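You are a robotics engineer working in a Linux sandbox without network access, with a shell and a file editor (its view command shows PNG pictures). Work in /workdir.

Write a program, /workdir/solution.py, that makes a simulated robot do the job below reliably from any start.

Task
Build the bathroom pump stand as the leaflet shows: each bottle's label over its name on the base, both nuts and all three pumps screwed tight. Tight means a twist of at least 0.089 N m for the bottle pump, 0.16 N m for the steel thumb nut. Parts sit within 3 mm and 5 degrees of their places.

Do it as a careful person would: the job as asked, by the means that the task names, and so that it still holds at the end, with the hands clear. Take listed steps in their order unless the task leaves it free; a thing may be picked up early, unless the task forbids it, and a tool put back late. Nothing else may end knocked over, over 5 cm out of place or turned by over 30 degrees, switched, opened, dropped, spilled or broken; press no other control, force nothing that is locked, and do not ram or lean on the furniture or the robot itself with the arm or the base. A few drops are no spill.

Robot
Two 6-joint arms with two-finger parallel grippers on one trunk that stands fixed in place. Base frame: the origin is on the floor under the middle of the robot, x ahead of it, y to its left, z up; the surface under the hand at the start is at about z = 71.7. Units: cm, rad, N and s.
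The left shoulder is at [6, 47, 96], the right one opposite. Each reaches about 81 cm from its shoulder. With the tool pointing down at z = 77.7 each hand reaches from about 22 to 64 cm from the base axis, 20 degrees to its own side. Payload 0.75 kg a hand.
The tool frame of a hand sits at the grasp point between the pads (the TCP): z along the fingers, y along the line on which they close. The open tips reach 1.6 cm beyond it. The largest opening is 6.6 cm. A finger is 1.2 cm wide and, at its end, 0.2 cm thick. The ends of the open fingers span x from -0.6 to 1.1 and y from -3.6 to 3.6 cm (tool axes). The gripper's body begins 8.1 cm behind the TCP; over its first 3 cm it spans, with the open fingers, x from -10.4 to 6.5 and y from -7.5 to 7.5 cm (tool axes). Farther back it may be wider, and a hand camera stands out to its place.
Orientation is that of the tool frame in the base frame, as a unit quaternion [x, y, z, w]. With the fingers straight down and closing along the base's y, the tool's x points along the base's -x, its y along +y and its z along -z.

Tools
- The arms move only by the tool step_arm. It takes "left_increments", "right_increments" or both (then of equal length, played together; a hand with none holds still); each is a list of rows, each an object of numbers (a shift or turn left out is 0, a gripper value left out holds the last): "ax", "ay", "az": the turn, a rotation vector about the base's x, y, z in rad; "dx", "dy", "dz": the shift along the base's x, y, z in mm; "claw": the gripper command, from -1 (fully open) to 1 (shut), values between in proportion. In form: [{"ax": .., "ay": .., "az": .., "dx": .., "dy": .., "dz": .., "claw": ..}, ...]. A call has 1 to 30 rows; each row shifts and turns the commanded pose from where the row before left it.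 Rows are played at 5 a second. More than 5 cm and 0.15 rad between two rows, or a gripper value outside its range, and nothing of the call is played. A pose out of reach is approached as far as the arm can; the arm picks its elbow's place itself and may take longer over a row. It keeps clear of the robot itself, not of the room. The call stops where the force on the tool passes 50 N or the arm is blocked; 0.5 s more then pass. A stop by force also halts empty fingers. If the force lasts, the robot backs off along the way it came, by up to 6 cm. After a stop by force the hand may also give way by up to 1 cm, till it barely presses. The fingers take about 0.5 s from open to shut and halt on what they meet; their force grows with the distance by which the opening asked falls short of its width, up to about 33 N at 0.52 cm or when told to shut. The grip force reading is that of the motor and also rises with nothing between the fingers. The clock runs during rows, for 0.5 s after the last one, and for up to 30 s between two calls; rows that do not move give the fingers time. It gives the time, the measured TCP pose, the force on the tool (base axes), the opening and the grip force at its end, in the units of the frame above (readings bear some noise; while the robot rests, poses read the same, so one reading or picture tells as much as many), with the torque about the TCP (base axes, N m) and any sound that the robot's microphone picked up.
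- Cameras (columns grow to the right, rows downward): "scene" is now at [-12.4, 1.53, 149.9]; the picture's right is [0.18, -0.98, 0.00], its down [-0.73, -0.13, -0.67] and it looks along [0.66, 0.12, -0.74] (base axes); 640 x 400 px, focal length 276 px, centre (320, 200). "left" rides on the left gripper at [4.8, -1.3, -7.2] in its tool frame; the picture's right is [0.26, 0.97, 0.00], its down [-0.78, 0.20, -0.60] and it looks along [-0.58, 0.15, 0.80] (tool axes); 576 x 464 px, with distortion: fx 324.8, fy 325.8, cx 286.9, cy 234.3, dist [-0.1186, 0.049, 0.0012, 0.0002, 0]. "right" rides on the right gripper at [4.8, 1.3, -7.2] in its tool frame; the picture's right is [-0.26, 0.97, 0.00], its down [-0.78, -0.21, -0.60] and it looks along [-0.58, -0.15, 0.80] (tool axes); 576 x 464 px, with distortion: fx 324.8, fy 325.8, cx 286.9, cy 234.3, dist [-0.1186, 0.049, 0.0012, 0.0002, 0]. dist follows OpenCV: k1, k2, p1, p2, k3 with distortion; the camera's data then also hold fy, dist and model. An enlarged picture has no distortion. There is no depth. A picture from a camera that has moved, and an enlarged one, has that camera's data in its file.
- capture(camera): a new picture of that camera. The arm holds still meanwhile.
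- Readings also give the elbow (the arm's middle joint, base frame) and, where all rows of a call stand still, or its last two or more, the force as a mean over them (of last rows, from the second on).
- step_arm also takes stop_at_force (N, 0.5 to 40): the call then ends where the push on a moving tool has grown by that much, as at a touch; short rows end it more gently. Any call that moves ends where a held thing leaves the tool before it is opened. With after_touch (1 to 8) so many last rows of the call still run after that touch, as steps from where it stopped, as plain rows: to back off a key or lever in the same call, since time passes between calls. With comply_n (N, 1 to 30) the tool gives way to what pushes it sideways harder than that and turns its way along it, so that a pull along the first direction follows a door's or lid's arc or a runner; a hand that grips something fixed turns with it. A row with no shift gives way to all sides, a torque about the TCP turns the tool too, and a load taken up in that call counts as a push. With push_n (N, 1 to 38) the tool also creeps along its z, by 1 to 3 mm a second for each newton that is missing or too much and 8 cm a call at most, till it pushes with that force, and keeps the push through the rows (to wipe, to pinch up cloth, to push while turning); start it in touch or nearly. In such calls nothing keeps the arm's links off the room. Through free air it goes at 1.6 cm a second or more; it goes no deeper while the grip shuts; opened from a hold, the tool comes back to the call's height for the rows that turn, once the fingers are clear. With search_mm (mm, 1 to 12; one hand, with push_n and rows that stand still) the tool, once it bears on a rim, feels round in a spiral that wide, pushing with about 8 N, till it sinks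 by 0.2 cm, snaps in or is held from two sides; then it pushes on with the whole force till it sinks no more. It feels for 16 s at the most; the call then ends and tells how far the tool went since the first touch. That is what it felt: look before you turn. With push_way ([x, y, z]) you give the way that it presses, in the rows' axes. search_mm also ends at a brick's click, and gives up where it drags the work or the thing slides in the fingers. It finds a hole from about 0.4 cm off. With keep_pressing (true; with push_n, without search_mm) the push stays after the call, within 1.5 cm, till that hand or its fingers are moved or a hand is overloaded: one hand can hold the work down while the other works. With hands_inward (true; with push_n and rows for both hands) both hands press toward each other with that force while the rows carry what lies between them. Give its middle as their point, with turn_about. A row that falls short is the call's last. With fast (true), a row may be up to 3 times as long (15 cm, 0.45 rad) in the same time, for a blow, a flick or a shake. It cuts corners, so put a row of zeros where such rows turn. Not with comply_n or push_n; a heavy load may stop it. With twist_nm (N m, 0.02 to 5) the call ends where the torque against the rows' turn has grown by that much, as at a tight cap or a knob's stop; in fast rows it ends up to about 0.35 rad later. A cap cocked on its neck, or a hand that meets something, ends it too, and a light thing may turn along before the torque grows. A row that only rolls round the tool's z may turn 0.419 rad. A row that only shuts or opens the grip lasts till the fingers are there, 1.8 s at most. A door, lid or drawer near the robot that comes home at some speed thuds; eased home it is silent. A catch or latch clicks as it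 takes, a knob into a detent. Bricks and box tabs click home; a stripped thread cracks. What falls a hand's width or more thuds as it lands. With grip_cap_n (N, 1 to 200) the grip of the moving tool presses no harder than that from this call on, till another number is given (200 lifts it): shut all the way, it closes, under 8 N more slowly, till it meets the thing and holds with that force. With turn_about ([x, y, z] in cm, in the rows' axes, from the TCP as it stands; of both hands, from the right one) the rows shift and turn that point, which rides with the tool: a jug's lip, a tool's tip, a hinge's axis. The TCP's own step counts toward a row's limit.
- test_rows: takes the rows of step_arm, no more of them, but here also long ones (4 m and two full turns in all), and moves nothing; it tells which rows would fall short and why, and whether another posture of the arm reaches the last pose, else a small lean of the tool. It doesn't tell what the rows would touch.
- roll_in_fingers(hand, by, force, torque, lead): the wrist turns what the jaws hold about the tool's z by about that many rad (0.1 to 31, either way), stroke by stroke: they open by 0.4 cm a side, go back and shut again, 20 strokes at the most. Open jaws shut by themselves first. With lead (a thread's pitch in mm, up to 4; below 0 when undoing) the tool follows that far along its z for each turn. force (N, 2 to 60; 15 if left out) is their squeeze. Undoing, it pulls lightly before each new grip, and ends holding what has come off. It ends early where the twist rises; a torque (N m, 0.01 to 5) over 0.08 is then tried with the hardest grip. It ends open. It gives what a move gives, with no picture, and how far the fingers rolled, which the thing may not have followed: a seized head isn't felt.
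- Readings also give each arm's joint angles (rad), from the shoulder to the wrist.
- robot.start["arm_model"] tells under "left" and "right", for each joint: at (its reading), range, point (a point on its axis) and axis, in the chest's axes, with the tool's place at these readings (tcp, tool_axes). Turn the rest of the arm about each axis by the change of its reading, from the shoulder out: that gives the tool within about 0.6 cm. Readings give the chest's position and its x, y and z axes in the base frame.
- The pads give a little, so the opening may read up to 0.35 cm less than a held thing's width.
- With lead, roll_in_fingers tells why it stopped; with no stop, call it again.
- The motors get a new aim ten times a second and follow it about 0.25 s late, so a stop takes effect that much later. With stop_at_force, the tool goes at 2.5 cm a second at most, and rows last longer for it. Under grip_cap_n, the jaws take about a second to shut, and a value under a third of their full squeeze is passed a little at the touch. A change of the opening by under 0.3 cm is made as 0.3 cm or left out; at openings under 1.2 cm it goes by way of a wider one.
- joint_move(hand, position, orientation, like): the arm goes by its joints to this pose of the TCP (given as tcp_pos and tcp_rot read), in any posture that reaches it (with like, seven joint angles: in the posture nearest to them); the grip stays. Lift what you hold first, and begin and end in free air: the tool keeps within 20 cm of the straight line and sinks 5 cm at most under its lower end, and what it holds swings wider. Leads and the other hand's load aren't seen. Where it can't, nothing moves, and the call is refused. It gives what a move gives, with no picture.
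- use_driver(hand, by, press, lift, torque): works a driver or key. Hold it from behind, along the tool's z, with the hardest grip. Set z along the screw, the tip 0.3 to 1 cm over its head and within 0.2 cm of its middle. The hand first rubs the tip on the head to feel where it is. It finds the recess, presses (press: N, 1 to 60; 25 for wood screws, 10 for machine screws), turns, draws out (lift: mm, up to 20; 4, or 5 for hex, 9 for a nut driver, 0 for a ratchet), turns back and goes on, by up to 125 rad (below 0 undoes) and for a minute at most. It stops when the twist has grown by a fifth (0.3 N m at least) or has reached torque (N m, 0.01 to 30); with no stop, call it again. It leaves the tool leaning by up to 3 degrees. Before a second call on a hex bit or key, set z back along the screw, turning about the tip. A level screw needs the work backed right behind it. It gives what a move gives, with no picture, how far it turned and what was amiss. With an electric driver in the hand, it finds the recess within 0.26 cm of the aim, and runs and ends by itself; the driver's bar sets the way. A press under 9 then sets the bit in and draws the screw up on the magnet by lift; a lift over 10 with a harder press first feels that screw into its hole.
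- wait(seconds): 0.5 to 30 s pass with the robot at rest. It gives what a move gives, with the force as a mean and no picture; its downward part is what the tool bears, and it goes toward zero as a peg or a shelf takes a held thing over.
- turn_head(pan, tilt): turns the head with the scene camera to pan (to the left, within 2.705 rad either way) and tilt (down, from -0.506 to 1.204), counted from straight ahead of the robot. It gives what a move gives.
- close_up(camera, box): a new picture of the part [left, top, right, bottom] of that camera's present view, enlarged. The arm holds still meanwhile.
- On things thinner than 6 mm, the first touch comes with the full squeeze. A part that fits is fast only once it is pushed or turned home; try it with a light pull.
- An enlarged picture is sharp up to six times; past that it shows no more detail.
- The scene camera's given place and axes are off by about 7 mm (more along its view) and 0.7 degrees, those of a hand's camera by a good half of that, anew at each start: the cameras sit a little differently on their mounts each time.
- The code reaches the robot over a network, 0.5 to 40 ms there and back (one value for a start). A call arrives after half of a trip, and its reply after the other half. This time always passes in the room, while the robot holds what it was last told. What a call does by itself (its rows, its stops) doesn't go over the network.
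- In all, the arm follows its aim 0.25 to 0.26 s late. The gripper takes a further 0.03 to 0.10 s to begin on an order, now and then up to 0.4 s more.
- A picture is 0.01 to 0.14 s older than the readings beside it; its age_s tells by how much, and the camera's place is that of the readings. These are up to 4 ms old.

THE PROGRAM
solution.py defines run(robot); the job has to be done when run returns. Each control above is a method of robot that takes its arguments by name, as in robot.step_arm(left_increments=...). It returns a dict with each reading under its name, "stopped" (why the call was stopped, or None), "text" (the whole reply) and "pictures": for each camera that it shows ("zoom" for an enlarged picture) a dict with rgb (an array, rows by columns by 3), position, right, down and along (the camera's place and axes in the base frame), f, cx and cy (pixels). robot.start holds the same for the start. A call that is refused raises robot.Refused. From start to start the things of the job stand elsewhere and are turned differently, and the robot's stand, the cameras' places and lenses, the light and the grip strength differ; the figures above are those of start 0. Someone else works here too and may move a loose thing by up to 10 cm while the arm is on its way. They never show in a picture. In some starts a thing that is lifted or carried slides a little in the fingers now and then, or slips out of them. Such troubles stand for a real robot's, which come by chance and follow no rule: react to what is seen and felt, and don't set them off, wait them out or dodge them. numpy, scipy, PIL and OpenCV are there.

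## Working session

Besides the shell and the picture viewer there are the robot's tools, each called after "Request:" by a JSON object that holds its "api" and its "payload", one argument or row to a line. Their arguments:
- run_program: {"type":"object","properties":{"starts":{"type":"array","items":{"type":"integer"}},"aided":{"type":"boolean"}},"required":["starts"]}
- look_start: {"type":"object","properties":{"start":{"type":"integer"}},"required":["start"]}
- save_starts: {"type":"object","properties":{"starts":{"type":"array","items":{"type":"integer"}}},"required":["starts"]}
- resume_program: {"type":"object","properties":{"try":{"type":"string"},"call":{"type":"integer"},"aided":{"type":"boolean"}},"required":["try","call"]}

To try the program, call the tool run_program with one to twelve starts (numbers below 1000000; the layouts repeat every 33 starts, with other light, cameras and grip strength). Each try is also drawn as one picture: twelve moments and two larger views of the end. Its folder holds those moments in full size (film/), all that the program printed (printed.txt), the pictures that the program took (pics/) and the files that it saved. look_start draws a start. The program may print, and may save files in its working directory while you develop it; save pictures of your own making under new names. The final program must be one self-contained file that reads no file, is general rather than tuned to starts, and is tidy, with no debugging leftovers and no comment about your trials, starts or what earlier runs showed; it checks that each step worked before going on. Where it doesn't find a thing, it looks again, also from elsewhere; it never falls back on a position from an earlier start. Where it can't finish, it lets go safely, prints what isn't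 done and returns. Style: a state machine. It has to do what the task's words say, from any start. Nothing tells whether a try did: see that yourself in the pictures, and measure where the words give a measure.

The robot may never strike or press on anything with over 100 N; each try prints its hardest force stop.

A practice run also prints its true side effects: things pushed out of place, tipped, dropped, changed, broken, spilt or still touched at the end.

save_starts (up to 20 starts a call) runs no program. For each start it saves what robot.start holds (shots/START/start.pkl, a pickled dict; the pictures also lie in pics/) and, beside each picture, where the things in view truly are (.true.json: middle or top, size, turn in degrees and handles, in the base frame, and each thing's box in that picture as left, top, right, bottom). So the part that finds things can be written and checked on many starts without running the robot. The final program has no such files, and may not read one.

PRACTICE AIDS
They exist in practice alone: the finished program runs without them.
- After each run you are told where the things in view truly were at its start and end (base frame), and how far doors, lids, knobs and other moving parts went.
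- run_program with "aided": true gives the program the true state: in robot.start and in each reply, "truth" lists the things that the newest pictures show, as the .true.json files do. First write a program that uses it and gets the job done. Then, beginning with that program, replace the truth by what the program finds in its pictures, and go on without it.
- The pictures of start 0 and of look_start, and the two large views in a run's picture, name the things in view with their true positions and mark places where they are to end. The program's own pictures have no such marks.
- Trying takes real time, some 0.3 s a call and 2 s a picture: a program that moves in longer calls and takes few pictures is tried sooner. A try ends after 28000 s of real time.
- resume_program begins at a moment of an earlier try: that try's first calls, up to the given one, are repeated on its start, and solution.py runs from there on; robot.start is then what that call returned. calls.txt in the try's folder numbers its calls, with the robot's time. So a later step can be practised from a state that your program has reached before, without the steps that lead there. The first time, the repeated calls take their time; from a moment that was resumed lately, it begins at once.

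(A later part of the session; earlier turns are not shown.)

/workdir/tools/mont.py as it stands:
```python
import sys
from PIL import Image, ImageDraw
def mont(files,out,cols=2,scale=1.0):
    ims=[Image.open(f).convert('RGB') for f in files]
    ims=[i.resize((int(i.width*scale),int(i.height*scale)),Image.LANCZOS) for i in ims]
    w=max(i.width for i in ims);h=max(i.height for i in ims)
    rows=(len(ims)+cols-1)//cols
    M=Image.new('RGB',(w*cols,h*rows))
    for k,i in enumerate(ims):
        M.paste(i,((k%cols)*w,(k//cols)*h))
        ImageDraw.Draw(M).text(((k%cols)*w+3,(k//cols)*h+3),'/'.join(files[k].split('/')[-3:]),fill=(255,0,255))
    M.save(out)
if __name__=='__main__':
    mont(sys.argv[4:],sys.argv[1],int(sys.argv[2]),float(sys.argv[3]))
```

```bash
cd /workdir && cat dev/base0.py dev/kin0.py dev/vis0.py
```

```text
import numpy as np, pickle, time, cv2
from scipy.spatial.transform import Rotation as Rot
np.set_printoptions(precision=3,suppress=True,linewidth=200)
class Rec:
    def __init__(s,robot):
        s.r=robot; s.log=[('start',{},robot.start)]; s.last=robot.start; s.Refused=robot.Refused; s.start=robot.start
    def __getattr__(s,name):
        def f(**kw):
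            t=time.time()
            r=getattr(s.r,name)(**kw)
            r['real']=time.time()-t
            s.log.append((name,kw,r))
            if 'left_tcp_pos' in r: s.last=r
            else: r['reading']={k:v for k,v in s.last.items() if k not in('pictures','text')}
            return r
        return f
    def save(s):
        pickle.dump(s.log,open('log.pkl','wb'))
DOWN=np.diag([-1.,1,-1])
def rz(a): return Rot.from_rotvec([0,0,a]).as_matrix()
def ry(a): return Rot.from_rotvec([0,a,0]).as_matrix()
def rx(a): return Rot.from_rotvec([a,0,0]).as_matrix()
class Arm:
    def __init__(s,R,side):
        s.R=R;s.side=side
        s.p,s.M=s.read()
    def read(s):
        r=s.R.last
        return np.array(r[s.side+'_tcp_pos']),Rot.from_quat(r[s.side+'_tcp_rot']).as_matrix()
    def rows(s,p,M,step=4.,turn=0.14,claw=None):
        d=np.array(p,float)-s.p; w=Rot.from_matrix(M@s.M.T).as_rotvec()
        n=max(1,int(np.ceil(max(np.linalg.norm(d)/step,np.linalg.norm(w)/turn))))
        row=dict(dx=d[0]*10/n,dy=d[1]*10/n,dz=d[2]*10/n,ax=w[0]/n,ay=w[1]/n,az=w[2]/n)
        row={k:float(v) for k,v in row.items()}
        if claw is not None: row['claw']=claw
        s.p=np.array(p,float);s.M=M
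        return [row]*n
    def go(s,p,M=None,step=4.,turn=0.14,claw=None,**kw):
        rows=s.rows(p,s.M if M is None else M,step,turn,claw)
        for i in range(0,len(rows),30):
            r=s.R.step_arm(**{s.side+'_increments':rows[i:i+30]},**kw)
            if r['stopped']: print('STOP',r['stopped']);break
        return r
    def claw(s,c,**kw):
        return s.R.step_arm(**{s.side+'_increments':[dict(claw=c)]},**kw)
    def err(s):
        p,M=s.read()
        return p-s.p,np.degrees(Rot.from_matrix(M@s.M.T).as_rotvec())
def cam_in_tool(R,side):
    r=R.start; pc=r['pictures'][side]
    p=np.array(r[side+'_tcp_pos']);M=Rot.from_quat(r[side+'_tcp_rot']).as_matrix()
    C=np.array([pc['right'],pc['down'],pc['along']]).T
    return M.T@(pc['position']-p),M.T@C
def look(R,A,target,M,dist,px=(288,125)):
    c,C=cam_in_tool(R,A.side)
    d=C@np.array([(px[0]-287)/325,(px[1]-234)/325,1]); d/=np.linalg.norm(d)
    return np.array(target)-M@(c+d*dist)
def ori(yaw,pitch=0,roll=0):
    return rz(np.radians(yaw))@ry(-np.radians(pitch))@rx(np.radians(roll))@DOWN
LO=np.array([-3.05,-1.81,.04,-3.05,-1.83,-3.05]);HI=np.array([3.05,1.22,3.10,3.05,2.19,3.05])
def H(R=np.eye(3),p=(0,0,0)):
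    M=np.eye(4);M[:3,:3]=R;M[:3,3]=p;return M
def Rz(a): c,s=np.cos(a),np.sin(a);return np.array([[c,-s,0],[s,c,0],[0,0,1]])
def Ry(a): c,s=np.cos(a),np.sin(a);return np.array([[c,0,s],[0,1,0],[-s,0,c]])
def fk(side,q,chest=np.array([-.02,-.01,96.02])):
    s=-1 if side=='left' else 1
    A=Rz(s*q[0]);B=A@Ry(q[1]);C=B@Ry(q[2]);R=C@Rz(s*q[3])@Ry(q[4])@Rz(s*q[5])
    return H(R,chest+[6,-47*s,0]+B@[5.955,0,30]+C@[0,0,30]+R[:,2]*19.976)
def ik(side,M,chest=np.array([-.02,-.01,96.02])):
    s=-1 if side=='left' else 1
    w=M[:3,3]-M[:3,2]*19.976-chest-[6,-47*s,0];h=np.arctan2(w[1],w[0]);r=np.hypot(w[0],w[1]);d=np.hypot(r,w[2]);a=np.hypot(5.955,30);a0=np.arctan2(5.955,30)
    c=(d*d-a*a-900)/(60*a)
    if abs(c)>1: return []
    e=np.arccos(c);q1=np.arctan2(r,w[2])-np.arctan2(30*np.sin(e),a+30*c)-a0;q2=e+a0
    W=(Rz(h)@Ry(q1+q2)).T@M[:3,:3];out=[]
    for g in(1,-1):
        q4=g*np.arccos(np.clip(W[2,2],-1,1));q3=np.arctan2(g*W[1,2],g*W[0,2]);q5=np.arctan2(g*W[2,1],-g*W[2,0])
        q=np.array([s*h,q1,q2,s*q3,q4,s*q5])
        if np.all(q>LO+.03) and np.all(q<HI-.03): out.append(q)
    return out
def qread(r,side): return np.array(r[side+'_joint angles'])[[0,1,3,4,5,6]]
def tread(r,side): return H(Rot.from_quat(r[side+'_tcp_rot']).as_matrix(),r[side+'_tcp_pos'])
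class JArm:
    def __init__(s,R,side):
        s.R=R;s.side=side;s.chest=np.array(R.start['chest position']);s.anchor()
    def anchor(s):
        s.cmd=tread(s.R.last,s.side);q=qread(s.R.last,s.side);c=ik(s.side,s.cmd,s.chest);s.qc=min(c,key=lambda a:abs(a-q).sum()) if c else q
    def q(s): return qread(s.R.last,s.side)
    def row(s,q):
        M=fk(s.side,q,s.chest);d=(M[:3,3]-s.cmd[:3,3])*10;w=Rot.from_matrix(M[:3,:3]@s.cmd[:3,:3].T).as_rotvec();s.cmd=M;s.qc=q
        return dict(zip(('dx','dy','dz','ax','ay','az'),map(float,np.r_[d,w])))
    def goq(s,q,step=4.,turn=.13,**kw):
        q0=s.qc;n=1
        while True:
            Ms=[fk(s.side,q0+(q-q0)*k/n,s.chest) for k in range(n+1)]
            if all(np.linalg.norm(a[:3,3]-b[:3,3])<step and Rot.from_matrix(a[:3,:3].T@b[:3,:3]).magnitude()<turn for a,b in zip(Ms,Ms[1:])): break
            n+=1
        rows=[s.row(q0+(q-q0)*k/n) for k in range(1,n+1)]
        for i in range(0,n,30):
            r=s.R.step_arm(**{s.side+'_increments':rows[i:i+30]},**kw)
            if r['stopped'] or 'out of reach' in r['text']:
                print('STOP',r['stopped'],[l for l in r['text'].split('\n') if 'reach' in l]);s.anchor();r['bad']=1;break
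        r['qc']=s.qc.copy();r['side']=s.side
        return r
import numpy as np, cv2, pickle
from scipy.spatial.transform import Rotation as Rot
np.set_printoptions(precision=3,suppress=True,linewidth=200)
def T(R=np.eye(3),p=(0,0,0)):
    M=np.eye(4);M[:3,:3]=R;M[:3,3]=p;return M
def inv(M):
    return T(M[:3,:3].T,-M[:3,:3].T@M[:3,3])
def rv(w): return Rot.from_rotvec(w).as_matrix()
def ex(x): return T(rv(x[3:6]),x[:3])
def lg(M): return np.r_[M[:3,3],Rot.from_matrix(M[:3,:3]).as_rotvec()]
def ap(M,P): return P@M[:3,:3].T+M[:3,3]
class View:
    def __init__(s,pc):
        rgb=pc['rgb'];s.f,s.cx,s.cy=pc['f'],pc['cx']-.5,pc['cy']-.5
        if pc.get('dist') is not None:
            K=np.array([[pc['f'],0,s.cx],[0,pc['fy'],s.cy],[0,0,1]]);K2=K.copy();K2[1,1]=s.f
            rgb=cv2.undistort(rgb,K,np.array(pc['dist'],float),None,K2)
        s.rgb=rgb;U,_,V=np.linalg.svd(np.array([pc['right'],pc['down'],pc['along']]).T)
        s.T=T(U@V,pc['position']);s.h,s.w=rgb.shape[:2]
        s.im=cv2.GaussianBlur(rgb.astype(np.float32),(0,0),0.8)
    def proj(s,Pc): return Pc[...,:2]/Pc[...,2:]*s.f+[s.cx,s.cy]
    def ray(s,u): return np.r_[(u[0]-s.cx)/s.f,(u[1]-s.cy)/s.f,1]
class Model:
    def __init__(s): s.lines=[];s.circles=[];s.limbs=[];s.boxes=[];s.cyls=[];s.pl=[];s.pc=[];s.pb=[]
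    def line(s,a,b,n,pol=0): s.lines.append((np.array(a,float),np.array(b,float),n));s.pl.append(pol)
    def rect(s,cx,cy,hx,hy,z,nx,ny,pol=0):
        for g in(-1,1):
            s.line((cx+g*hx,cy+g*hy,z),(cx-g*hx,cy+g*hy,z),nx,pol);s.line((cx+g*hx,cy-g*hy,z),(cx+g*hx,cy+g*hy,z),ny,pol)
    def circle(s,x,y,z,r,n,pol=0): s.circles.append((x,y,z,r,n));s.pc.append(pol)
    def limb(s,x,y,z0,z1,r,n): s.limbs.append((x,y,z0,z1,r,n));s.pb.append(0)
    def box(s,lo,hi): s.boxes.append((np.array(lo,float),np.array(hi,float)))
    def cyl(s,x,y,z0,z1,r): s.cyls.append((x,y,z0,z1,r))
    def samples(s,eye):
        P=[];D=[];I=[];k=0
        for a,b,n in s.lines:
            t=((np.arange(n)+.5)/n*.9+.05)[:,None];P.append(a+t*(b-a));D.append(np.tile((b-a)/np.linalg.norm(b-a),(n,1)));I+=[k]*n;k+=1
        for x,y,z,r,n in s.circles:
            a=np.arange(n)*2*np.pi/n;P.append(np.c_[x+r*np.cos(a),y+r*np.sin(a),z+0*a]);D.append(np.c_[-np.sin(a),np.cos(a),0*a]);I+=[k]*n;k+=1
        for x,y,z0,z1,r,n in s.limbs:
            d=np.hypot(eye[0]-x,eye[1]-y);a0=np.arctan2(eye[1]-y,eye[0]-x);da=np.arccos(min(1,r/d))
            for a in(a0-da,a0+da):
                z=z0+(z1-z0)*((np.arange(n)+.5)/n*.9+.05);P.append(np.c_[x+r*np.cos(a)+0*z,y+r*np.sin(a)+0*z,z]);D.append(np.tile([0,0,1.],(n,1)));I+=[k]*n
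            k+=1
        return np.vstack(P),np.vstack(D),np.array(I)
    def hidden(s,P,eye,eps=.04):
        d=eye-P;h=np.zeros(len(P),bool)
        with np.errstate(all='ignore'):
            for lo,hi in s.boxes:
                a=(lo+eps-P)/d;b=(hi-eps-P)/d
                t0=np.minimum(a,b).max(1);t1=np.maximum(a,b).min(1);h|=(t1>np.maximum(t0,0))&(t0<1)
            for x,y,z0,z1,r in s.cyls:
                q=P[:,:2]-[x,y];A=(d[:,:2]**2).sum(1);B=(q*d[:,:2]).sum(1);C=(q**2).sum(1)-(r-eps)**2
                w=np.sqrt(B*B-A*C);a=(z0+eps-P[:,2])/d[:,2];b=(z1-eps-P[:,2])/d[:,2]
                t0=np.maximum((-B-w)/A,np.minimum(a,b));t1=np.minimum((-B+w)/A,np.maximum(a,b));h|=(t1>np.maximum(t0,0))&(t0<1)
        return h
def visible(v,m,M):
    eye=inv(M)[:3,3];P,D,I=m.samples(eye);Pc=ap(M,P)
    u=v.proj(Pc);t=v.proj(ap(M,P+D*.01))-u;ln=np.linalg.norm(t,axis=1);t/=ln[:,None]+1e-9
    ok=~m.hidden(P,eye)&(Pc[:,2]>1)&(u[:,0]>3)&(u[:,1]>3)&(u[:,0]<v.w-4)&(u[:,1]<v.h-4)&(ln>.2*.01*v.f/np.abs(Pc[:,2]))
    if getattr(v,'mask',None) is not None:
        k=np.clip(np.round(u),0,[v.w-1,v.h-1]).astype(int);ok&=~v.mask[k[:,1],k[:,0]]
    return P,u,np.c_[t[:,1],-t[:,0]],ok,np.array(m.pl+m.pc+m.pb)[I]
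def search(v,u,n,L,pol):
    o=np.arange(-L-1,L+1.01,.5);t=np.c_[n[:,1],-n[:,0]];pr=0
    for k in(-1.5,0,1.5):
        g=(u[:,None]+o[None,:,None]*n[:,None]+k*t[:,None]).astype(np.float32)
        pr=pr+cv2.remap(v.im,g[...,0],g[...,1],cv2.INTER_LINEAR,borderMode=cv2.BORDER_REPLICATE)/3
    d=pr[:,2:]-pr[:,:-2];G=np.linalg.norm(d,axis=2)*(d.sum(2)*pol[:,None]>=0);o=o[1:-1]
    pk=(G[:,1:-1]>=G[:,2:])&(G[:,1:-1]>G[:,:-2]);S=np.where(pk,G[:,1:-1],0)
    sc=S/(S+15)*np.exp(-.5*(o[1:-1]/(.6*L))**2);j=sc.argmax(1)+1;i=np.arange(len(u))
    a,b,c=G[i,j-1],G[i,j],G[i,j+1];off=o[j]+.25*(a-c)/np.minimum(a-2*b+c,-1e-6)
    st=S[i,j-1]
    return np.where(st>0,off,0),st
def coarse(v,m,M,L):
    P,u,n,ok,I=visible(v,m,M);u=u[ok];n=n[ok]
    gx=cv2.Sobel(v.im,cv2.CV_32F,1,0)/8;gy=cv2.Sobel(v.im,cv2.CV_32F,0,1)/8
    S=np.zeros((2*L+1,2*L+1),np.float32);b=(np.round(np.arctan2(n[:,1],n[:,0])/np.pi*8)%8).astype(int)
    for k in range(8):
        a=k*np.pi/8;g=np.linalg.norm(gx*np.cos(a)+gy*np.sin(a),axis=2)-np.linalg.norm(gy*np.cos(a)-gx*np.sin(a),axis=2)
        g=np.maximum(g,0);g=cv2.GaussianBlur(cv2.dilate(g/(g+8),np.ones((5,5))),(0,0),1.5);g=np.pad(g,L)
        for x,y in np.round(u[b==k]).astype(int): S+=g[y:y+2*L+1,x:x+2*L+1]
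    y,x=np.unravel_index(S.argmax(),S.shape);return np.array([x-L,y-L]),S.max()/max(1,len(u))
def fit(fn,x,prior,Ls=(10,6,4,3,2,2),sparse=None):
    """fn(x)->list of (view,model,cam<-obj)."""
    x=np.array(x,float)
    for L in Ls:
        obs=[]
        for v,m,M in fn(x):
            P,u,n,ok,I=visible(v,m,M)
            if ok.sum()==0: obs.append((ok,u[ok],n[ok],np.zeros(0)));continue
            off,st=search(v,u[ok],n[ok],L,I[ok]);obs.append((ok,u[ok]+off[:,None]*n[ok],n[ok],st/(st+10)))
        def res(x):
            return np.concatenate([((v.proj(ap(M,m.samples(inv(M)[:3,3])[0][ok]))-q)*n).sum(1) for (v,m,M),(ok,q,n,w) in zip(fn(x),obs)])
        w0=np.concatenate([o[3] for o in obs]);r=res(x);J=np.array([(res(x+1e-4*e)-r)/1e-4 for e in np.eye(len(x))]).T
        p=prior(x);Jp=np.array([(prior(x+1e-4*e)-p)/1e-4 for e in np.eye(len(x))]).T;dx=np.zeros(len(x))
        for it in range(6):
            e=r+J@dx;w=w0/(1+(e/(.3*L))**2)**2
            H=J.T@(J*w[:,None])+Jp.T@Jp;dx=-np.linalg.solve(H,J.T@(w*r)+Jp.T@p)
        x=x+dx
    return x,dict(inl=float(np.mean((np.abs(e)<1)&(w0>.3))),H=H,e=e,w=w0)
def draw(v,m,M,im=None,s=1):
    if im is None: im=cv2.resize(v.rgb[...,::-1].copy(),None,fx=s,fy=s,interpolation=cv2.INTER_CUBIC)
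    P,u,n,ok,I=visible(v,m,M)
    for a,b in zip(u[ok],n[ok]):
        t=np.array([b[1],-b[0]])*1.5
        cv2.line(im,tuple(np.round(((a-t+.5)*s-.5)*16).astype(int)),tuple(np.round(((a+t+.5)*s-.5)*16).astype(int)),(255,0,255),1,cv2.LINE_AA,4)
    return im
def tile(ims,cols):
    h=max(i.shape[0] for i in ims);w=max(i.shape[1] for i in ims);rows=(len(ims)+cols-1)//cols
    O=np.zeros((h*rows,w*cols,3),np.uint8)
    for k,i in enumerate(ims): O[k//cols*h:k//cols*h+i.shape[0],k%cols*w:k%cols*w+i.shape[1]]=i
    return O
def load(run):
    L=pickle.load(open(run+'/log.pkl','rb'));V=[]
    for n,kw,r in L:
        if n in('close_up','capture'):
            v=View(list(r['pictures'].values())[0]);v.cam=kw['camera'];v.kind=n;v.reading=r.get('reading');V.append(v)
    return L,V
```

```bash
cd /workdir && cat dev/m_cal.py dev/m_cal2.py dev/a_cal.py dev/a_fric3.py dev/e4.py dev/e5.py dev/mosaic.py tools/lay.py; python3 tools/lay.py 0 3
```

```text
from vis0 import *
import sys
names='th px pr zs sr st pitch rim fo fi wi hx hy lx l0 l1'.split()
g0=np.array([.62,11.6,.59,11.99,.285,.2,6.25,2.65,2.715,2.51,2.39,12.79,3.3,2.1,.97,2.38])
def base(g,pockets=True):
    th,px,pr,zs,sr,st,pitch,rim,fo,fi,wi,hx,hy,lx,l0,l1=g
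    m=Model();m.box((-12.7,-3.3,0),(12.7,3.3,th));m.rect(0,0,hx,hy,th,30,14,1)
    for s in(-1,1):
        m.cyl(s*px,0,th,zs,pr);m.cyl(s*px,0,zs,13.8,st);m.limb(s*px,0,th+1,zs,pr,16);m.limb(s*px,0,zs,13.6,sr,4)
        m.circle(s*px,0,zs,pr,24,1);m.circle(s*px,0,13.8,st,12,1)
    for k in(-1,0,1):
        c=k*pitch
        if pockets:
            m.rect(c,0,fo,fo,rim,8,8,1);m.rect(c,0,fi,fi,rim,6,6,-1);m.rect(c,0,wi,wi,th,4,4,1)
            if k: m.rect(c,(l0+l1)/2,lx,(l1-l0)/2,th+.03,6,3,-1)
        for s in(-1,1):
            m.box((c+s*2.53-.14,-2.67,th),(c+s*2.53+.14,2.67,rim-.1));m.box((c-2.67,s*2.53-.14,th),(c+2.67,s*2.53+.14,rim-.1))
    return m
def multi(v,m,M,rng,n,sig=.015,L=70):
    best=None
    for k in range(n):
        Mk=M@ex(np.r_[rng.normal(0,sig*15,3),rng.normal(0,sig,3)]*(k>0))
        if k<3: d,s=coarse(v,m,Mk,L);M0=T(rv([-d[1]/v.f,d[0]/v.f,0]))@Mk
        else: M0=best[1]@ex(np.r_[rng.normal(0,.05,3),rng.normal(0,sig,3)])
        x,info=fit(lambda x:[(v,m,M0@ex(x))],np.zeros(6),lambda x:x/[1,1,1,.1,.1,.1],Ls=(16,12,8,6,4,3,2))
        if best is None or info['inl']>best[0]: best=(info['inl'],M0@ex(x))
    return best
def getviews(run):
    L,V=load(run);b=[t for t in L[0][2]['truth'] if t['name']=='pump stand base'][0]
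    B=T(rv([0,0,np.radians(b['yaw'])]),np.array(b['centre'])-[0,0,6.9])
    V=V[1:]
    for side in('left','right'):
        W=[v for v in V if v.cam==side];mask=np.percentile([v.rgb.max(2) for v in W],70,axis=0)<55
        mask=cv2.dilate(cv2.morphologyEx(mask.astype(np.uint8),cv2.MORPH_OPEN,np.ones((7,7))),np.ones((15,15)))>0
        for v in W: v.mask=mask
    return L,V,B
if __name__=='__main__':
    run=sys.argv[1];L,V,B=getviews(run);m=base(g0);rng=np.random.default_rng(0);Ms=[];qs=[]
    for v in V:
        q,M=multi(v,m,inv(v.T)@B,rng,9);Ms.append(M);qs.append(q)
    print(np.round(qs,2));pickle.dump((Ms,qs),open(run+'/Ms.pkl','wb'))
    use=[i for i in range(len(V)) if qs[i]>np.median(qs)][:14]
    free=[0,2,3,4,5,6,7,8,9,10,11,12,13,14,15]
    def G(x): g=g0.copy();g[free]+=x[:len(free)];return g
    def fn(x):
        m=base(G(x));return [(V[i],m,Ms[i]@ex(x[len(free)+6*k:][:6])) for k,i in enumerate(use)]
    x,info=fit(fn,np.zeros(len(free)+6*len(use)),lambda x:x/1.,Ls=(3,3,2,2,2,1.5,1.5))
    print(dict(zip(names,G(x).round(2).tolist())),round(info['inl'],3))
from m_cal import *
run=sys.argv[1];L,V,B=getviews(run);m=base(g0);Ms,qs=pickle.load(open(run+'/Ms.pkl','rb'));rng=np.random.default_rng(1);out=[]
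for v,M in zip(V,Ms):
    best=None
    for k in range(5):
        M0=M@ex(np.r_[rng.normal(0,.03,3),rng.normal(0,.012,3)]*(k>0))
        x,info=fit(lambda x:[(v,m,M0@ex(x))],np.zeros(6),lambda x:x/[1,1,1,.1,.1,.1],Ls=(10,6,4,3,2,2,1.5))
        if best is None or info['inl']>best[0]: best=(info['inl'],M0@ex(x));M=best[1]
    out.append(dict(cam=v.cam,T=v.T,M=best[1],q=best[0],reading=v.reading))
print(np.round([o['q'] for o in out],2))
pickle.dump((out,B,{k:v for k,v in L[0][2].items()}),open(run+'/cal.pkl','wb'))
from vis0 import *
import sys
from scipy.optimize import least_squares
exec(open('dev/kin0.py').read())
from a_fric3 import levers
np.set_printoptions(precision=3,suppress=True,linewidth=220)
for run in sys.argv[1:]:
    out,B,st=pickle.load(open(run+'/cal.pkl','rb'));ch=np.array(st['chest position'])
    e=lg(inv(out[0]['T'])@B@inv(out[0]['M']));print(run,'scene',e[:3],np.degrees(e[3:]))
    for side in('left','right'):
        O=[o for o in out if o['cam']==side];HE=inv(tread(O[0]['reading'],side))@O[0]['T']
        Q=np.array([qread(o['reading'],side) for o in O]);G=np.array([levers(side,q) for q in Q]);tau=G@[1.35,1,0,0,.2];TR=[tread(o['reading'],side) for o in O]
        E=np.array([lg(inv(t)@B@inv(o['M'])@inv(HE)) for o,t in zip(O,TR)])
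        print(' ',side,'raw tcp err mean',E[:,:3].mean(0),np.degrees(E[:,3:].mean(0)),'sd',E[:,:3].std(0),np.degrees(E[:,3:].std(0)))
        def pred(x,k):
            dq=x[12:18]-x[18:24]*tau[k]-x[24:30]*G[k,:,2]
            return ex(np.r_[x[30:33],0,0,0])@fk(side,Q[k]+dq,ch)@inv(fk(side,Q[k],ch))@TR[k]@HE@ex(x[:6])
        def res(x):
            Bx=B@ex(x[6:12]);return np.array([lg(inv(O[k]['M'])@inv(pred(x,k))@Bx) for k in range(len(O))])
        for name,use in(('handeye+base',range(12)),('+offsets',range(18)),('+sag',range(24)),('+sag2',range(30))):
            use=list(use)
            def X(y): x=np.zeros(33);x[use]=y;return x
            sig=np.r_[.5,.5,.5,.01,.01,.01,.05,.05,.05,.001,.001,.006,[.05]*6,[.05]*6,[.05]*6,1,1,1]
            f=least_squares(lambda y:np.r_[(res(X(y))/[.05,.05,.08,.005,.005,.002]).ravel(),y/sig[use]],np.zeros(len(use)),loss='soft_l1');x=X(f.x);r=res(x)
            print('   ',name,'rms',r[:,:3].std(0),np.degrees(r[:,3:].std(0)),'he',x[:3],np.degrees(x[3:6]),'off',np.degrees(x[12:18]).round(1),'sag',np.degrees(x[18:24]).round(1),np.degrees(x[24:30]).round(1) if len(use)>24 else '')
import pickle,numpy as np,sys,cv2
from scipy.spatial.transform import Rotation as Rot
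from scipy.optimize import least_squares
np.set_printoptions(precision=4,suppress=True,linewidth=220)
exec(open('dev/kin0.py').read())
def heights(side,q):
    M=fk(side,q);return np.r_[np.cos(q[1]+.196),np.cos(q[1]+q[2]),M[2,:3]]
def levers(side,q):
    h=heights(side,q);return np.array([(heights(side,q+1e-5*e)-h)/1e-5 for e in np.eye(6)])
def ikn(side,M,q,ch):
    for it in range(3):
        F=fk(side,q,ch);d=lambda A:np.r_[A[:3,3]-F[:3,3],Rot.from_matrix(A[:3,:3]@F[:3,:3].T).as_rotvec()]
        J=np.array([d(fk(side,q+1e-5*e,ch))/1e-5 for e in np.eye(6)]).T;q=q+np.linalg.solve(J,d(M))
    return q
if __name__=='__main__':
 for run in sys.argv[1:]:
  L=pickle.load(open(run+'/log.pkl','rb'));ch=np.array(L[0][2]['chest position'])
  for side in ('left','right'):
    prev=None;S=[];bad=False
    for n,kw,r in L:
        if r.get('side')==side:
            q=qread(r,side);bad|=bool(r.get('bad'))
            if prev is not None and not bad: S.append((q,r['qc'],q-prev[1],r['qc']-prev[0]))
            prev=(r['qc'],q)
    if len(S)<25: continue
    Q,QC,DQ,DC=map(np.array,zip(*S));G=np.array([levers(side,q) for q in Q]);mv=np.abs(DQ)>.003
    F=[fk(side,q,ch) for q in QC];Ji=[]
    for q,f in zip(QC,F):
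        d=lambda A:np.r_[A[:3,3]-f[:3,3],Rot.from_matrix(f[:3,:3].T@A[:3,:3]).as_rotvec()]
        Ji.append(np.linalg.inv(np.array([d(fk(side,q+1e-5*e,ch))/1e-5 for e in np.eye(6)]).T))
    Ji=np.array(Ji)
    def res(x):
        E=Q-QC-Ji@x[:6];m=np.r_[x[6],1,x[7:10]];pred=-(G@m)*x[10:16]-np.sign(DQ)*x[16:22]
        return np.where(mv,E-pred,0)
    x0=np.r_[np.zeros(6),1.3,-.05,0,.2,np.ones(6)*.01,np.ones(6)*.005]
    f=least_squares(lambda x:np.r_[res(x).ravel(),(x[6:10]-x0[6:10])*.01,x[10:16]*.002],x0,loss='soft_l1',f_scale=.003);x=f.x;r=res(x)
    M0=tread(L[0][2],side)
    print(run,side,'start cmd',M0[:3,3]+x[:3],'off',x[:3],np.degrees(Rot.from_matrix(M0[:3,:3]@Rot.from_rotvec(x[3:6]).as_matrix()@np.diag([-1,1,-1])).as_rotvec()))
    print('  m',x[6:10],'c',x[10:16],'delta',x[16:22],'rms',np.sqrt((r**2).sum(0)/mv.sum(0)))
    big=np.abs(DC)>.1
    print('  big',[round(float((r*np.sign(DQ))[mv[:,j]&big[:,j],j].mean()),4) for j in range(6)],'small',[round(float((r*np.sign(DQ))[mv[:,j]&~big[:,j],j].mean()),4) for j in range(6)])
def run(robot):
    R=Rec(robot); rng=np.random.default_rng(1)
    b=[t for t in robot.start['truth'] if t['name']=='pump stand base'][0];B=np.array(b['centre'])-[0,0,2]
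    arms={s:JArm(R,s) for s in('left','right')}
    try:
        home=np.array([-.3,-.5,2.0,0,1.6,0])
        for A in arms.values(): A.goq(home)
        R.close_up(camera='scene',box=[0,0,640,400])
        pc=R.log[-1][2]['pictures']['zoom'];d=B-pc['position'];u=np.array([d@pc['right'],d@pc['down']])/(d@pc['along'])*pc['f']+[pc['cx'],pc['cy']]
        R.close_up(camera='scene',box=[u[0]-64,u[1]-40,u[0]+64,u[1]+40])
        for side,A in arms.items():
            n=0
            while n<22:
                M=ori(rng.uniform(-180,180),rng.uniform(-55,40),rng.uniform(-35,35));p=look(R,A,B,M,rng.uniform(36,46),(288,130))
                c=[q for q in ik(side,H(M,p),A.chest) if q[4]>.35 and abs(q[3])<1.7]
                if not c or p[2]<B[2]+22 or p[0]<15 or p[0]>48: continue
                if min(fk(side,A.qc+(c[0]-A.qc)*t,A.chest)[2,3] for t in np.linspace(0,1,10))<B[2]+19: continue
                n+=1;A.goq(c[0])
                R.close_up(camera=side,box=[288-161,0,288+161,260])
                for k in range(2):
                    A.goq(A.qc+rng.normal(0,1,6)*[.015,.02,.015,.03,.02,.03])
            A.goq(np.array([A.qc[0],-.2,1.6,0,1.6,0]));A.goq(home)
    finally:
        R.save()
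def run(robot):
    R=Rec(robot)
    arms={s:JArm(R,s) for s in('left','right')}
    try:
        pc=robot.start['pictures']['scene'];print(pc['position'],pc['f'],pc['rgb'].shape,robot.start['head pan, tilt'],robot.start['chest position'],robot.start['pictures']['left']['f'],robot.start['pictures']['right']['f'],robot.start['left_tcp_pos'],robot.start['right_tcp_pos'])
        for A in arms.values():
            M=A.cmd.copy();M[2,3]=108;c=ik(A.side,M,A.chest)
            if c: A.goq(c[0] if c[0][4]>0 else c[-1])
            A.goq(np.array([-.9,-.6,2.05,0,1.7,0]))
        R.turn_head(pan=0,tilt=.95)
        pc=R.capture(camera='scene')['pictures']['scene']
        P=np.array([[x,y,z] for x in(17,78) for y in(-62,70) for z in(72,86)]);d=P-pc['position'];u=np.c_[d@pc['right'],d@pc['down']]/(d@pc['along'])[:,None]*pc['f']+[pc['cx'],pc['cy']]
        lo=np.maximum(u.min(0),0);hi=np.minimum(u.max(0),[640,400]);z=900/pc['f'];sz=np.array([640,400])/z
        n=np.ceil((hi-lo-sz*.25)/(sz*.75)).astype(int);print(pc['position'],lo,hi,n)
        for y in np.linspace(lo[1],hi[1]-sz[1],n[1]):
            for x in np.linspace(lo[0],hi[0]-sz[0],n[0]):
                R.close_up(camera='scene',box=[float(a) for a in(x,y,x+sz[0],y+sz[1])])
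    finally:
        R.save()
from vis0 import *
import glob,sys
def mosaic(s,z=900):
    run=glob.glob(f'runs/00[78]_start{s}')[0];L,V=load(run);v0=V[0];k=V[1].f/v0.f
    O=np.zeros((int(400*k)+2,int(640*k)+2,3),np.uint8);xs=[]
    for v in V[1:]:
        x=int(round((v0.cx+.5)*k-v.cx-.5));y=int(round((v0.cy+.5)*k-v.cy-.5));O[y:y+400,x:x+640]=v.rgb[...,::-1];xs.append((x,y))
    xs=np.array(xs);O=O[xs[:,1].min():xs[:,1].max()+400,xs[:,0].min():xs[:,0].max()+640]
    O=np.ascontiguousarray(O[30:,250:1700]);cv2.putText(O,str(s),(10,40),0,1.2,(255,0,255),2);return O
if __name__=='__main__':
    cv2.imwrite('v/a.png',tile([cv2.resize(mosaic(s),None,fx=.68,fy=.68,interpolation=cv2.INTER_AREA) for s in map(int,sys.argv[1:])],2))
import json,glob,sys
for s in range(int(sys.argv[1]),int(sys.argv[2])):
    th={}
    for c in ('scene','left','right'):
        for t in json.load(open(f'shots/{s}/pics/000_{c}.true.json'))['things']:
            th[(t['name'],tuple(t['centre']))]=t
    print('start',s)
    ab={'pump stand base':'base','square shampoo bottle':'sh','square conditioner bottle':'co','square body wash bottle':'bw','collar plate':'pl','bottle pump':'pu','steel thumb nut':'nut','wooden pump holder':'hold','wooden plate rest':'rest','pump stand leaflet':'leaf'}
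    print('  '+'; '.join(f"{ab.get(t['name'],t['name'])} {t['centre'][0]:.0f},{t['centre'][1]:.0f},{t['centre'][2]} y{t['yaw']:.0f}"+(f" T{t['tilt']}" if t['tilt'] else '') for t in th.values() if t['name']!='wooden plate rest'))
    if s<3: print('   ',set((ab[t['name']],tuple(t['size'])) for t in th.values()))
start 0
  base 30,7,78.6 y-84; sh 28,34,78.4 y-80; co 38,40,78.4 y166; bw 48,54,78.4 y44; pl 46,12,73.5 y-69; pu 58,-26,74.0 y-126 T90; pu 56,-12,73.1 y-173 T90; pu 35,-14,73.1 y141 T90; nut 47,-41,72.4 y93; nut 30,-32,72.4 y-94; hold 50,-18,77.1 y-82; leaf 69,18,84.9 y-85
    {('rest', (19.2, 6.4, 1.6)), ('bw', (4.6, 4.6, 13.4)), ('sh', (4.6, 4.6, 13.4)), ('leaf', (42.0, 19.3, 26.5)), ('pu', (3.0, 4.4, 14.2)), ('hold', (22.4, 9.0, 10.8)), ('base', (25.6, 6.8, 13.8)), ('nut', (2.4, 2.4, 1.4)), ('co', (4.6, 4.6, 13.4)), ('pl', (25.6, 4.8, 0.5))}
start 1
  base 28,16,77.9 y90; sh 50,47,77.7 y113; co 38,15,77.7 y85; bw 33,36,77.7 y-136; pl 47,3,72.9 y-85; pu 29,-20,72.9 y95 T98; pu 33,-1,72.3 y37 T90; pu 24,-7,72.3 y-175 T90; nut 53,-13,71.7 y59; nut 30,-21,71.7 y-4; hold 52,-28,76.4 y-89; leaf 66,13,84.3 y-88
    {('rest', (19.2, 6.4, 1.6)), ('bw', (4.6, 4.6, 13.4)), ('sh', (4.6, 4.6, 13.4)), ('leaf', (42.0, 19.3, 26.5)), ('pu', (3.0, 4.4, 14.2)), ('hold', (22.4, 9.0, 10.8)), ('base', (25.6, 6.8, 13.8)), ('nut', (2.4, 2.4, 1.4)), ('co', (4.6, 4.6, 13.4)), ('pl', (25.6, 4.8, 0.5))}
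start 2
  base 35,0,78.6 y-76; sh 57,28,78.4 y-92; co 34,20,78.4 y-53; bw 45,19,78.4 y-22; pl 55,-3,73.6 y-81; pu 39,-18,73.2 y-19 T90; pu 31,-42,73.2 y30 T90; pu 49,-52,73.2 y-50 T90; nut 52,-20,72.4 y55; nut 29,-55,72.4 y-160; hold 44,-42,82.9 y75 T90; leaf 73,-15,85.0 y-109
    {('rest', (19.2, 6.4, 1.6)), ('bw', (4.6, 4.6, 13.4)), ('sh', (4.6, 4.6, 13.4)), ('leaf', (42.0, 19.3, 26.5)), ('pu', (3.0, 4.4, 14.2)), ('hold', (22.4, 9.0, 10.8)), ('base', (25.6, 6.8, 13.8)), ('nut', (2.4, 2.4, 1.4)), ('co', (4.6, 4.6, 13.4)), ('pl', (25.6, 4.8, 0.5))}
```

View /workdir/start0/pics/000_scene.png

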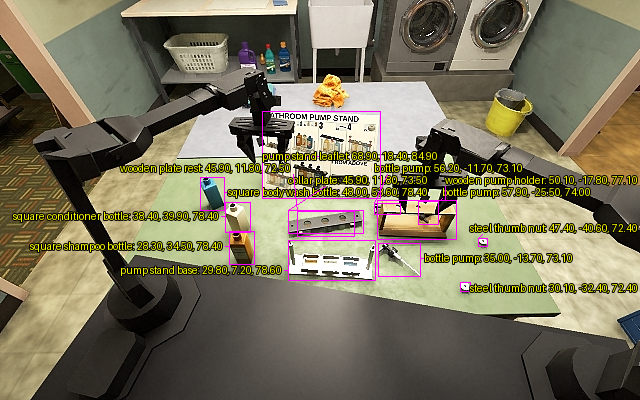

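```bash
cd /workdir && export OMP_NUM_THREADS=1 && python3 tools/lay.py 3 20 && python3 dev/mosaic.py 0 1 2 3 4 5 && ls runs/003_start0/pics runs/004_start0/pics runs/005_start0/pics | grep png | tr '\n' ' '
```

```text
start 3
  base 34,17,79.4 y-70; sh 72,28,79.1 y80; co 56,22,79.1 y-113; bw 46,44,79.1 y170; pl 52,4,74.3 y-97; pu 42,-13,73.7 y136 T90; pu 35,-27,73.7 y83 T90; pu 35,-17,73.7 y143 T90; nut 33,-18,73.1 y45; nut 39,-43,73.1 y39; hold 48,-28,77.8 y-97; leaf 70,-5,85.7 y-88
start 4
  base 34,8,78.5 y72; sh 43,28,78.2 y125; co 51,39,78.2 y150; bw 34,37,78.2 y-92; pl 54,10,73.4 y-76; pu 40,4,73.0 y137 T90; pu 57,-7,73.1 y74 T91; pu 38,-3,73.0 y64 T90; nut 52,-44,72.2 y97; nut 51,-7,72.2 y141; hold 61,-21,76.9 y-76
start 5
  base 27,-4,79.5 y-86; sh 44,43,79.3 y11; co 39,14,79.3 y34; bw 41,22,79.3 y8; pl 53,3,74.4 y-69; pu 38,-12,73.9 y68 T90; pu 33,-38,73.9 y3 T90; pu 33,-31,74.1 y50 T90; nut 56,-47,73.3 y109; nut 58,-14,73.3 y-55; hold 50,-30,78.0 y-88; leaf 72,-8,85.9 y-87
start 6
  base 41,-4,79.4 y-87; sh 29,12,79.1 y56; co 26,23,79.1 y-148; bw 30,33,79.1 y99; pl 55,8,74.3 y-90; pu 47,-28,73.6 y135 T84; pu 51,-47,73.7 y170 T90; pu 43,-43,73.7 y116 T90; nut 60,-13,73.1 y75; nut 41,-38,73.1 y-99; hold 57,-33,77.8 y-84; leaf 76,13,85.7 y-83
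start 7
  base 39,9,78.8 y106; sh 58,48,78.6 y130; co 35,28,78.6 y65; bw 44,29,78.6 y31; pl 58,9,73.8 y-90; pu 68,-22,73.4 y145 T90; pu 42,-22,73.4 y60 T90; pu 50,-32,73.2 y-87 T90; nut 50,-1,72.6 y-82; nut 32,-16,72.6 y-101; leaf 80,16,85.2 y-81
start 8
  base 44,19,79.8 y-105; sh 72,33,79.5 y91; co 58,56,79.5 y-135; bw 58,32,79.5 y47; pl 53,-3,74.7 y-96; pu 31,-4,74.1 y79 T90; pu 52,-50,74.1 y-33 T90; pu 58,-18,74.3 y-45 T90; nut 57,-14,73.5 y-94; nut 26,-1,73.5 y-178; hold 48,-34,78.2 y-96; leaf 73,-5,86.1 y-96
start 9
  base 38,7,78.2 y-79; sh 57,27,78.0 y-91; co 36,29,78.0 y21; bw 51,56,78.0 y169; pl 58,5,73.2 y-92; pu 58,-32,72.8 y28 T90; pu 43,-20,72.8 y39 T90; pu 47,-29,72.8 y-86 T90; nut 27,-34,72.0 y63; nut 30,-11,72.0 y60; hold 52,-28,76.7 y-95
start 10
  base 32,15,78.1 y77; sh 60,6,77.8 y73; co 52,44,77.8 y12; bw 57,32,77.8 y20; pl 47,8,73.0 y-68; pu 34,-12,72.6 y-166 T90; pu 32,-37,72.6 y56 T90; nut 44,-21,71.8 y4; nut 37,-24,71.8 y34; hold 54,-31,76.5 y-95
start 11
  base 33,-3,79.9 y129; sh 25,19,79.7 y-178; co 37,46,79.7 y-69; bw 24,26,79.7 y29; pl 49,4,74.8 y-65; pu 45,-39,74.2 y-127 T90; pu 70,-34,74.2 y-42 T90; pu 50,-13,74.0 y-82 T87; nut 45,-17,73.7 y-36; nut 40,-27,73.7 y-48; leaf 67,19,86.2 y-76; hold 60,-28,78.4 y-96
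start 12
  base 37,5,78.6 y-96; sh 53,40,78.4 y-52; co 24,25,78.4 y110; bw 39,33,78.4 y-154; pl 48,2,73.5 y-96; pu 34,-18,73.2 y105 T90; pu 33,-58,73.2 y142 T90; pu 29,-18,73.2 y-87 T90; nut 46,-28,72.4 y162; nut 36,-22,72.4 y114; leaf 63,-24,84.9 y-99; hold 28,-44,82.9 y91 T90
start 13
  base 32,4,79.3 y-92; sh 46,33,79.1 y-156; co 31,38,79.1 y-158; bw 33,30,79.1 y113; pl 44,4,74.2 y-80; pu 50,-18,74.7 y10 T90; pu 40,-18,73.9 y-94 T90; pu 42,-33,74.7 y168 T90; nut 23,1,73.1 y151; nut 31,-15,73.1 y55; hold 46,-22,77.8 y-80; leaf 65,2,85.7 y-74
start 14
  base 30,10,79.6 y95; sh 24,30,79.4 y-6; co 41,48,79.4 y86; bw 43,25,79.4 y-119; pl 43,5,74.5 y-68; pu 40,-25,74.0 y-143 T84; pu 37,-12,75.5 y-21 T100; pu 42,-18,75.0 y-175 T90; nut 37,-18,73.4 y152; nut 36,-6,73.4 y-22; hold 44,-23,78.1 y-97; leaf 69,7,85.9 y-87
start 15
  base 25,19,78.1 y128; sh 35,64,77.9 y-173; co 37,50,73.5 y-50 T90; bw 46,31,74.9 y-149 T107; pl 41,30,73.0 y-59; pu 45,-13,73.5 y169 T90; pu 42,-27,72.6 y165 T89; pu 55,-25,72.6 y-45 T90; nut 47,11,71.9 y114; nut 59,12,71.9 y-106; leaf 62,33,84.4 y-59; hold 49,-12,76.6 y-78
start 16
  base 26,13,79.2 y-114; sh 23,62,79.0 y-80; co 34,36,79.0 y-70; bw 47,57,79.0 y-17; pl 50,18,74.1 y-81; pu 34,-23,73.8 y52 T90; pu 35,-12,73.8 y179 T90; nut 61,-22,73.0 y-140; nut 36,-40,73.0 y-71; hold 52,-17,77.7 y-78; leaf 70,19,85.6 y-82
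start 17
  base 41,9,78.1 y-79; sh 49,28,77.9 y119; co 34,34,77.9 y29; bw 48,42,77.9 y167; pl 54,11,73.0 y-79; pu 39,-13,72.7 y1 T90; pu 58,-26,73.5 y-98 T90; pu 48,4,72.7 y163 T90; nut 28,5,71.9 y-24; nut 70,-30,71.9 y-113; hold 52,-25,76.6 y-74; leaf 69,18,84.5 y-80
start 18
  base 37,-9,78.2 y-101; sh 26,16,78.0 y-89; co 53,43,78.0 y126; bw 52,26,78.0 y104; pl 50,7,73.1 y-96; pu 62,-18,73.6 y-40 T90; pu 47,-42,72.5 y-152 T90; pu 69,-21,72.5 y59 T81; nut 37,-38,72.0 y-149; hold 60,-28,76.7 y-74; leaf 72,8,84.6 y-74
start 19
  base 36,21,78.8 y-104; sh 48,23,78.6 y103; co 50,38,78.6 y98; bw 48,47,78.6 y92; pl 49,-1,73.7 y-83; pu 59,-25,73.1 y79 T90; pu 27,-2,73.3 y145 T90; pu 35,-14,73.3 y13 T90; nut 33,-21,72.6 y47; nut 29,-6,72.6 y-164; hold 53,-35,83.1 y99 T90; leaf 68,1,85.1 y-81
000_left.png 000_right.png 000_scene.png 003_scene.png 004_zoom.png 005_zoom.png 007_left.png 009_right.png 012_right.png 036_left.png 038_left.png 040_left.png 000_left.png 000_right.png 000_scene.png 004_zoom.png 005_zoom.png 006_zoom.png 007_zoom.png 008_zoom.png 009_zoom.png 010_zoom.png 013_left.png 014_zoom.png 018_left.png 019_zoom.png 022_left.png 023_zoom.png 027_left.png 028_zoom.png 031_left.png 032_zoom.png 036_left.png 037_zoom.png 040_left.png 041_zoom.png 045_left.png 046_zoom.png 049_left.png 050_zoom.png 054_left.png 055_zoom.png 059_left.png 060_zoom.png 063_left.png 064_zoom.png 069_left.png 070_zoom.png 073_left.png 074_zoom.png 078_left.png 079_zoom.png 084_left.png 085_zoom.png 088_left.png 089_zoom.png 094_right.png 095_zoom.png 098_right.png 099_zoom.png 103_right.png 104_zoom.png 108_right.png 109_zoom.png 112_right.png 113_zoom.png 117_right.png 118_zoom.png 123_right.png 124_zoom.png 127_right.png 128_zoom.png 132_right.png 133_zoom.png 136_right.png 137_zoom.png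 141_right.png 142_zoom.png 145_right.png 146_zoom.png 000_left.png 000_right.png 000_scene.png 003_zoom.png 006_zoom.png 009_zoom.png 012_zoom.png 015_zoom.png 021_right.png 025_right.png 028_right.png 031_right.png 035_right.png 040_zoom.png 042_zoom.png 045_zoom.png 047_zoom.png 049_zoom.png 052_zoom.png 056_zoom.png 
```

View /workdir/v/a.png

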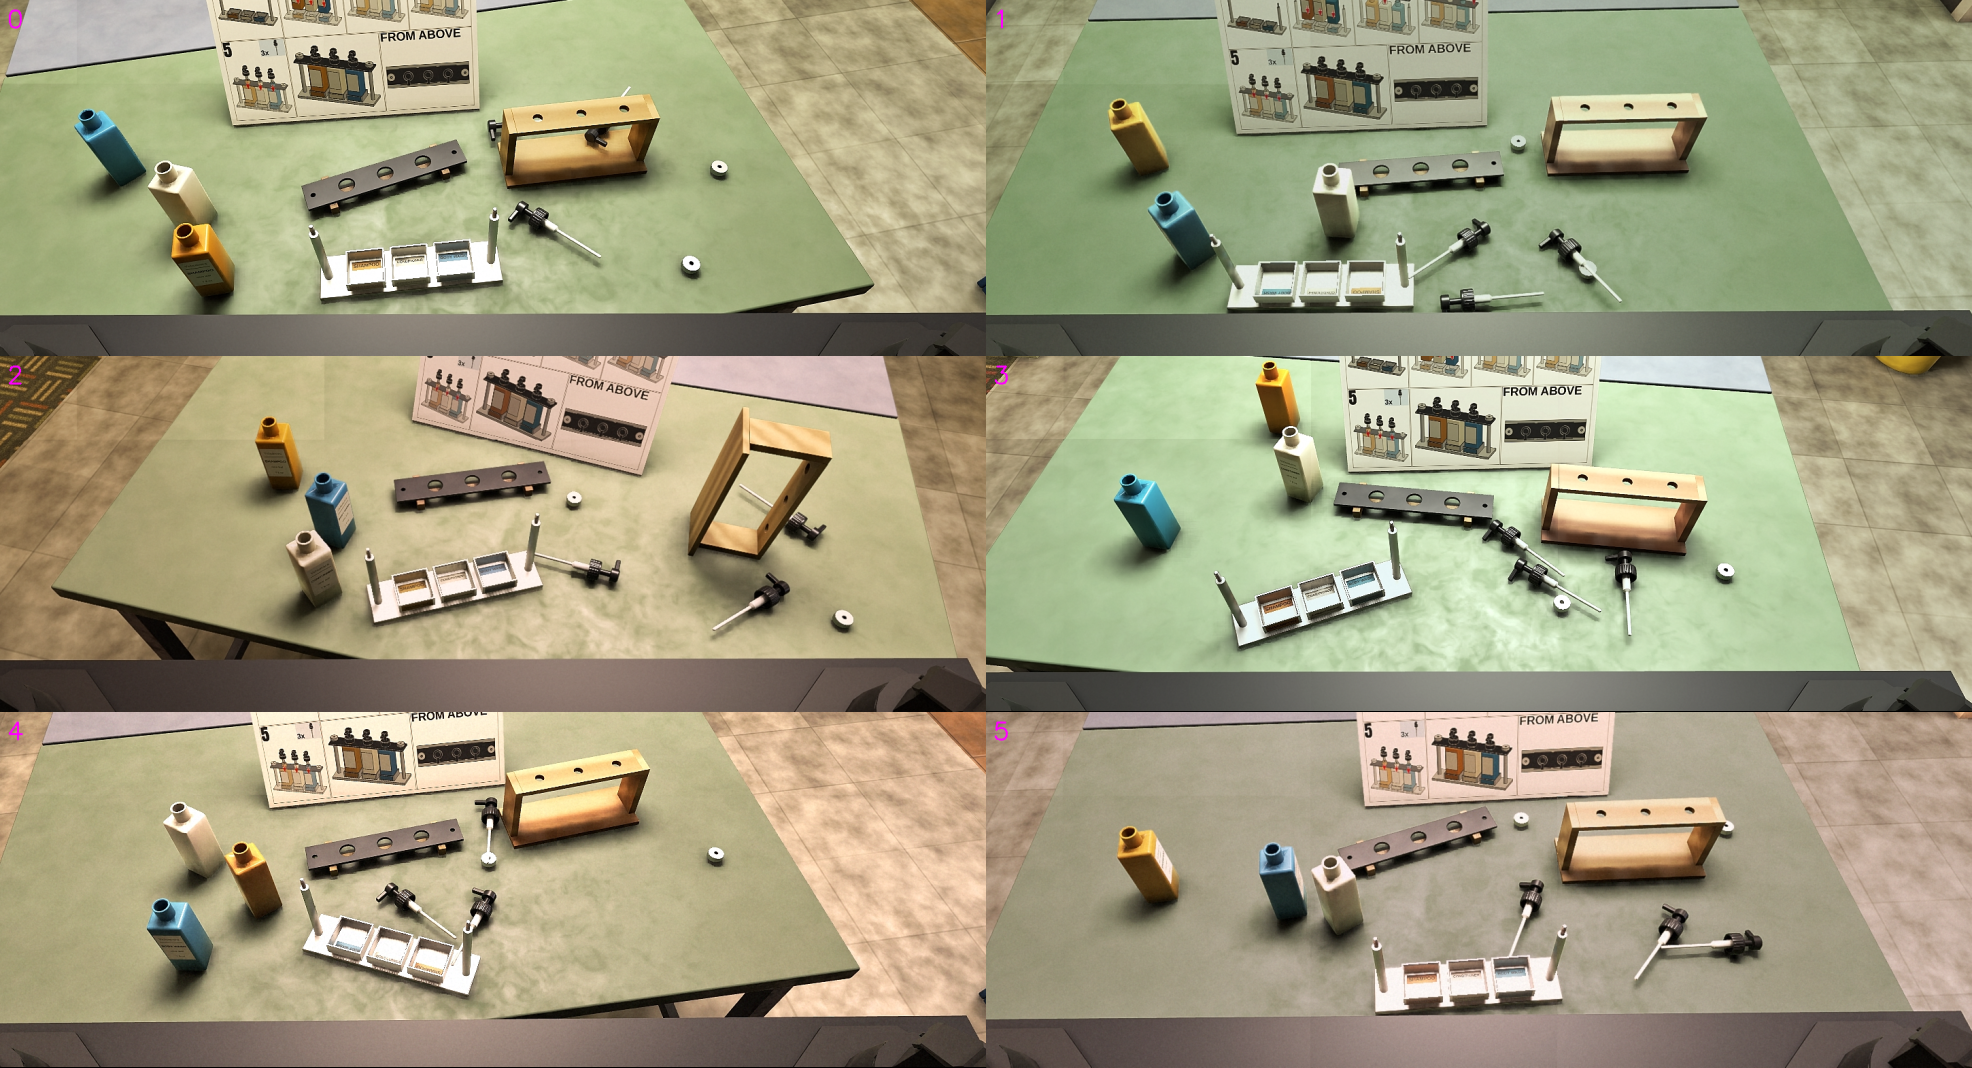

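```bash
cd /workdir && export OMP_NUM_THREADS=1 && P=runs/004_start0/pics && python3 tools/mont.py v/a.png 4 0.8 $P/014_zoom.png $P/019_zoom.png $P/023_zoom.png $P/028_zoom.png $P/032_zoom.png $P/037_zoom.png $P/041_zoom.png $P/046_zoom.png $P/050_zoom.png $P/055_zoom.png $P/060_zoom.png $P/064_zoom.png $P/070_zoom.png $P/074_zoom.png $P/079_zoom.png $P/085_zoom.png && python3 tools/mont.py v/b.png 4 0.8 $P/089_zoom.png $P/095_zoom.png $P/099_zoom.png $P/104_zoom.png $P/109_zoom.png $P/113_zoom.png $P/118_zoom.png $P/124_zoom.png $P/128_zoom.png $P/133_zoom.png $P/137_zoom.png $P/142_zoom.png $P/146_zoom.png $P/004_zoom.png $P/005_zoom.png $P/006_zoom.png
```

```text
(no output)
```

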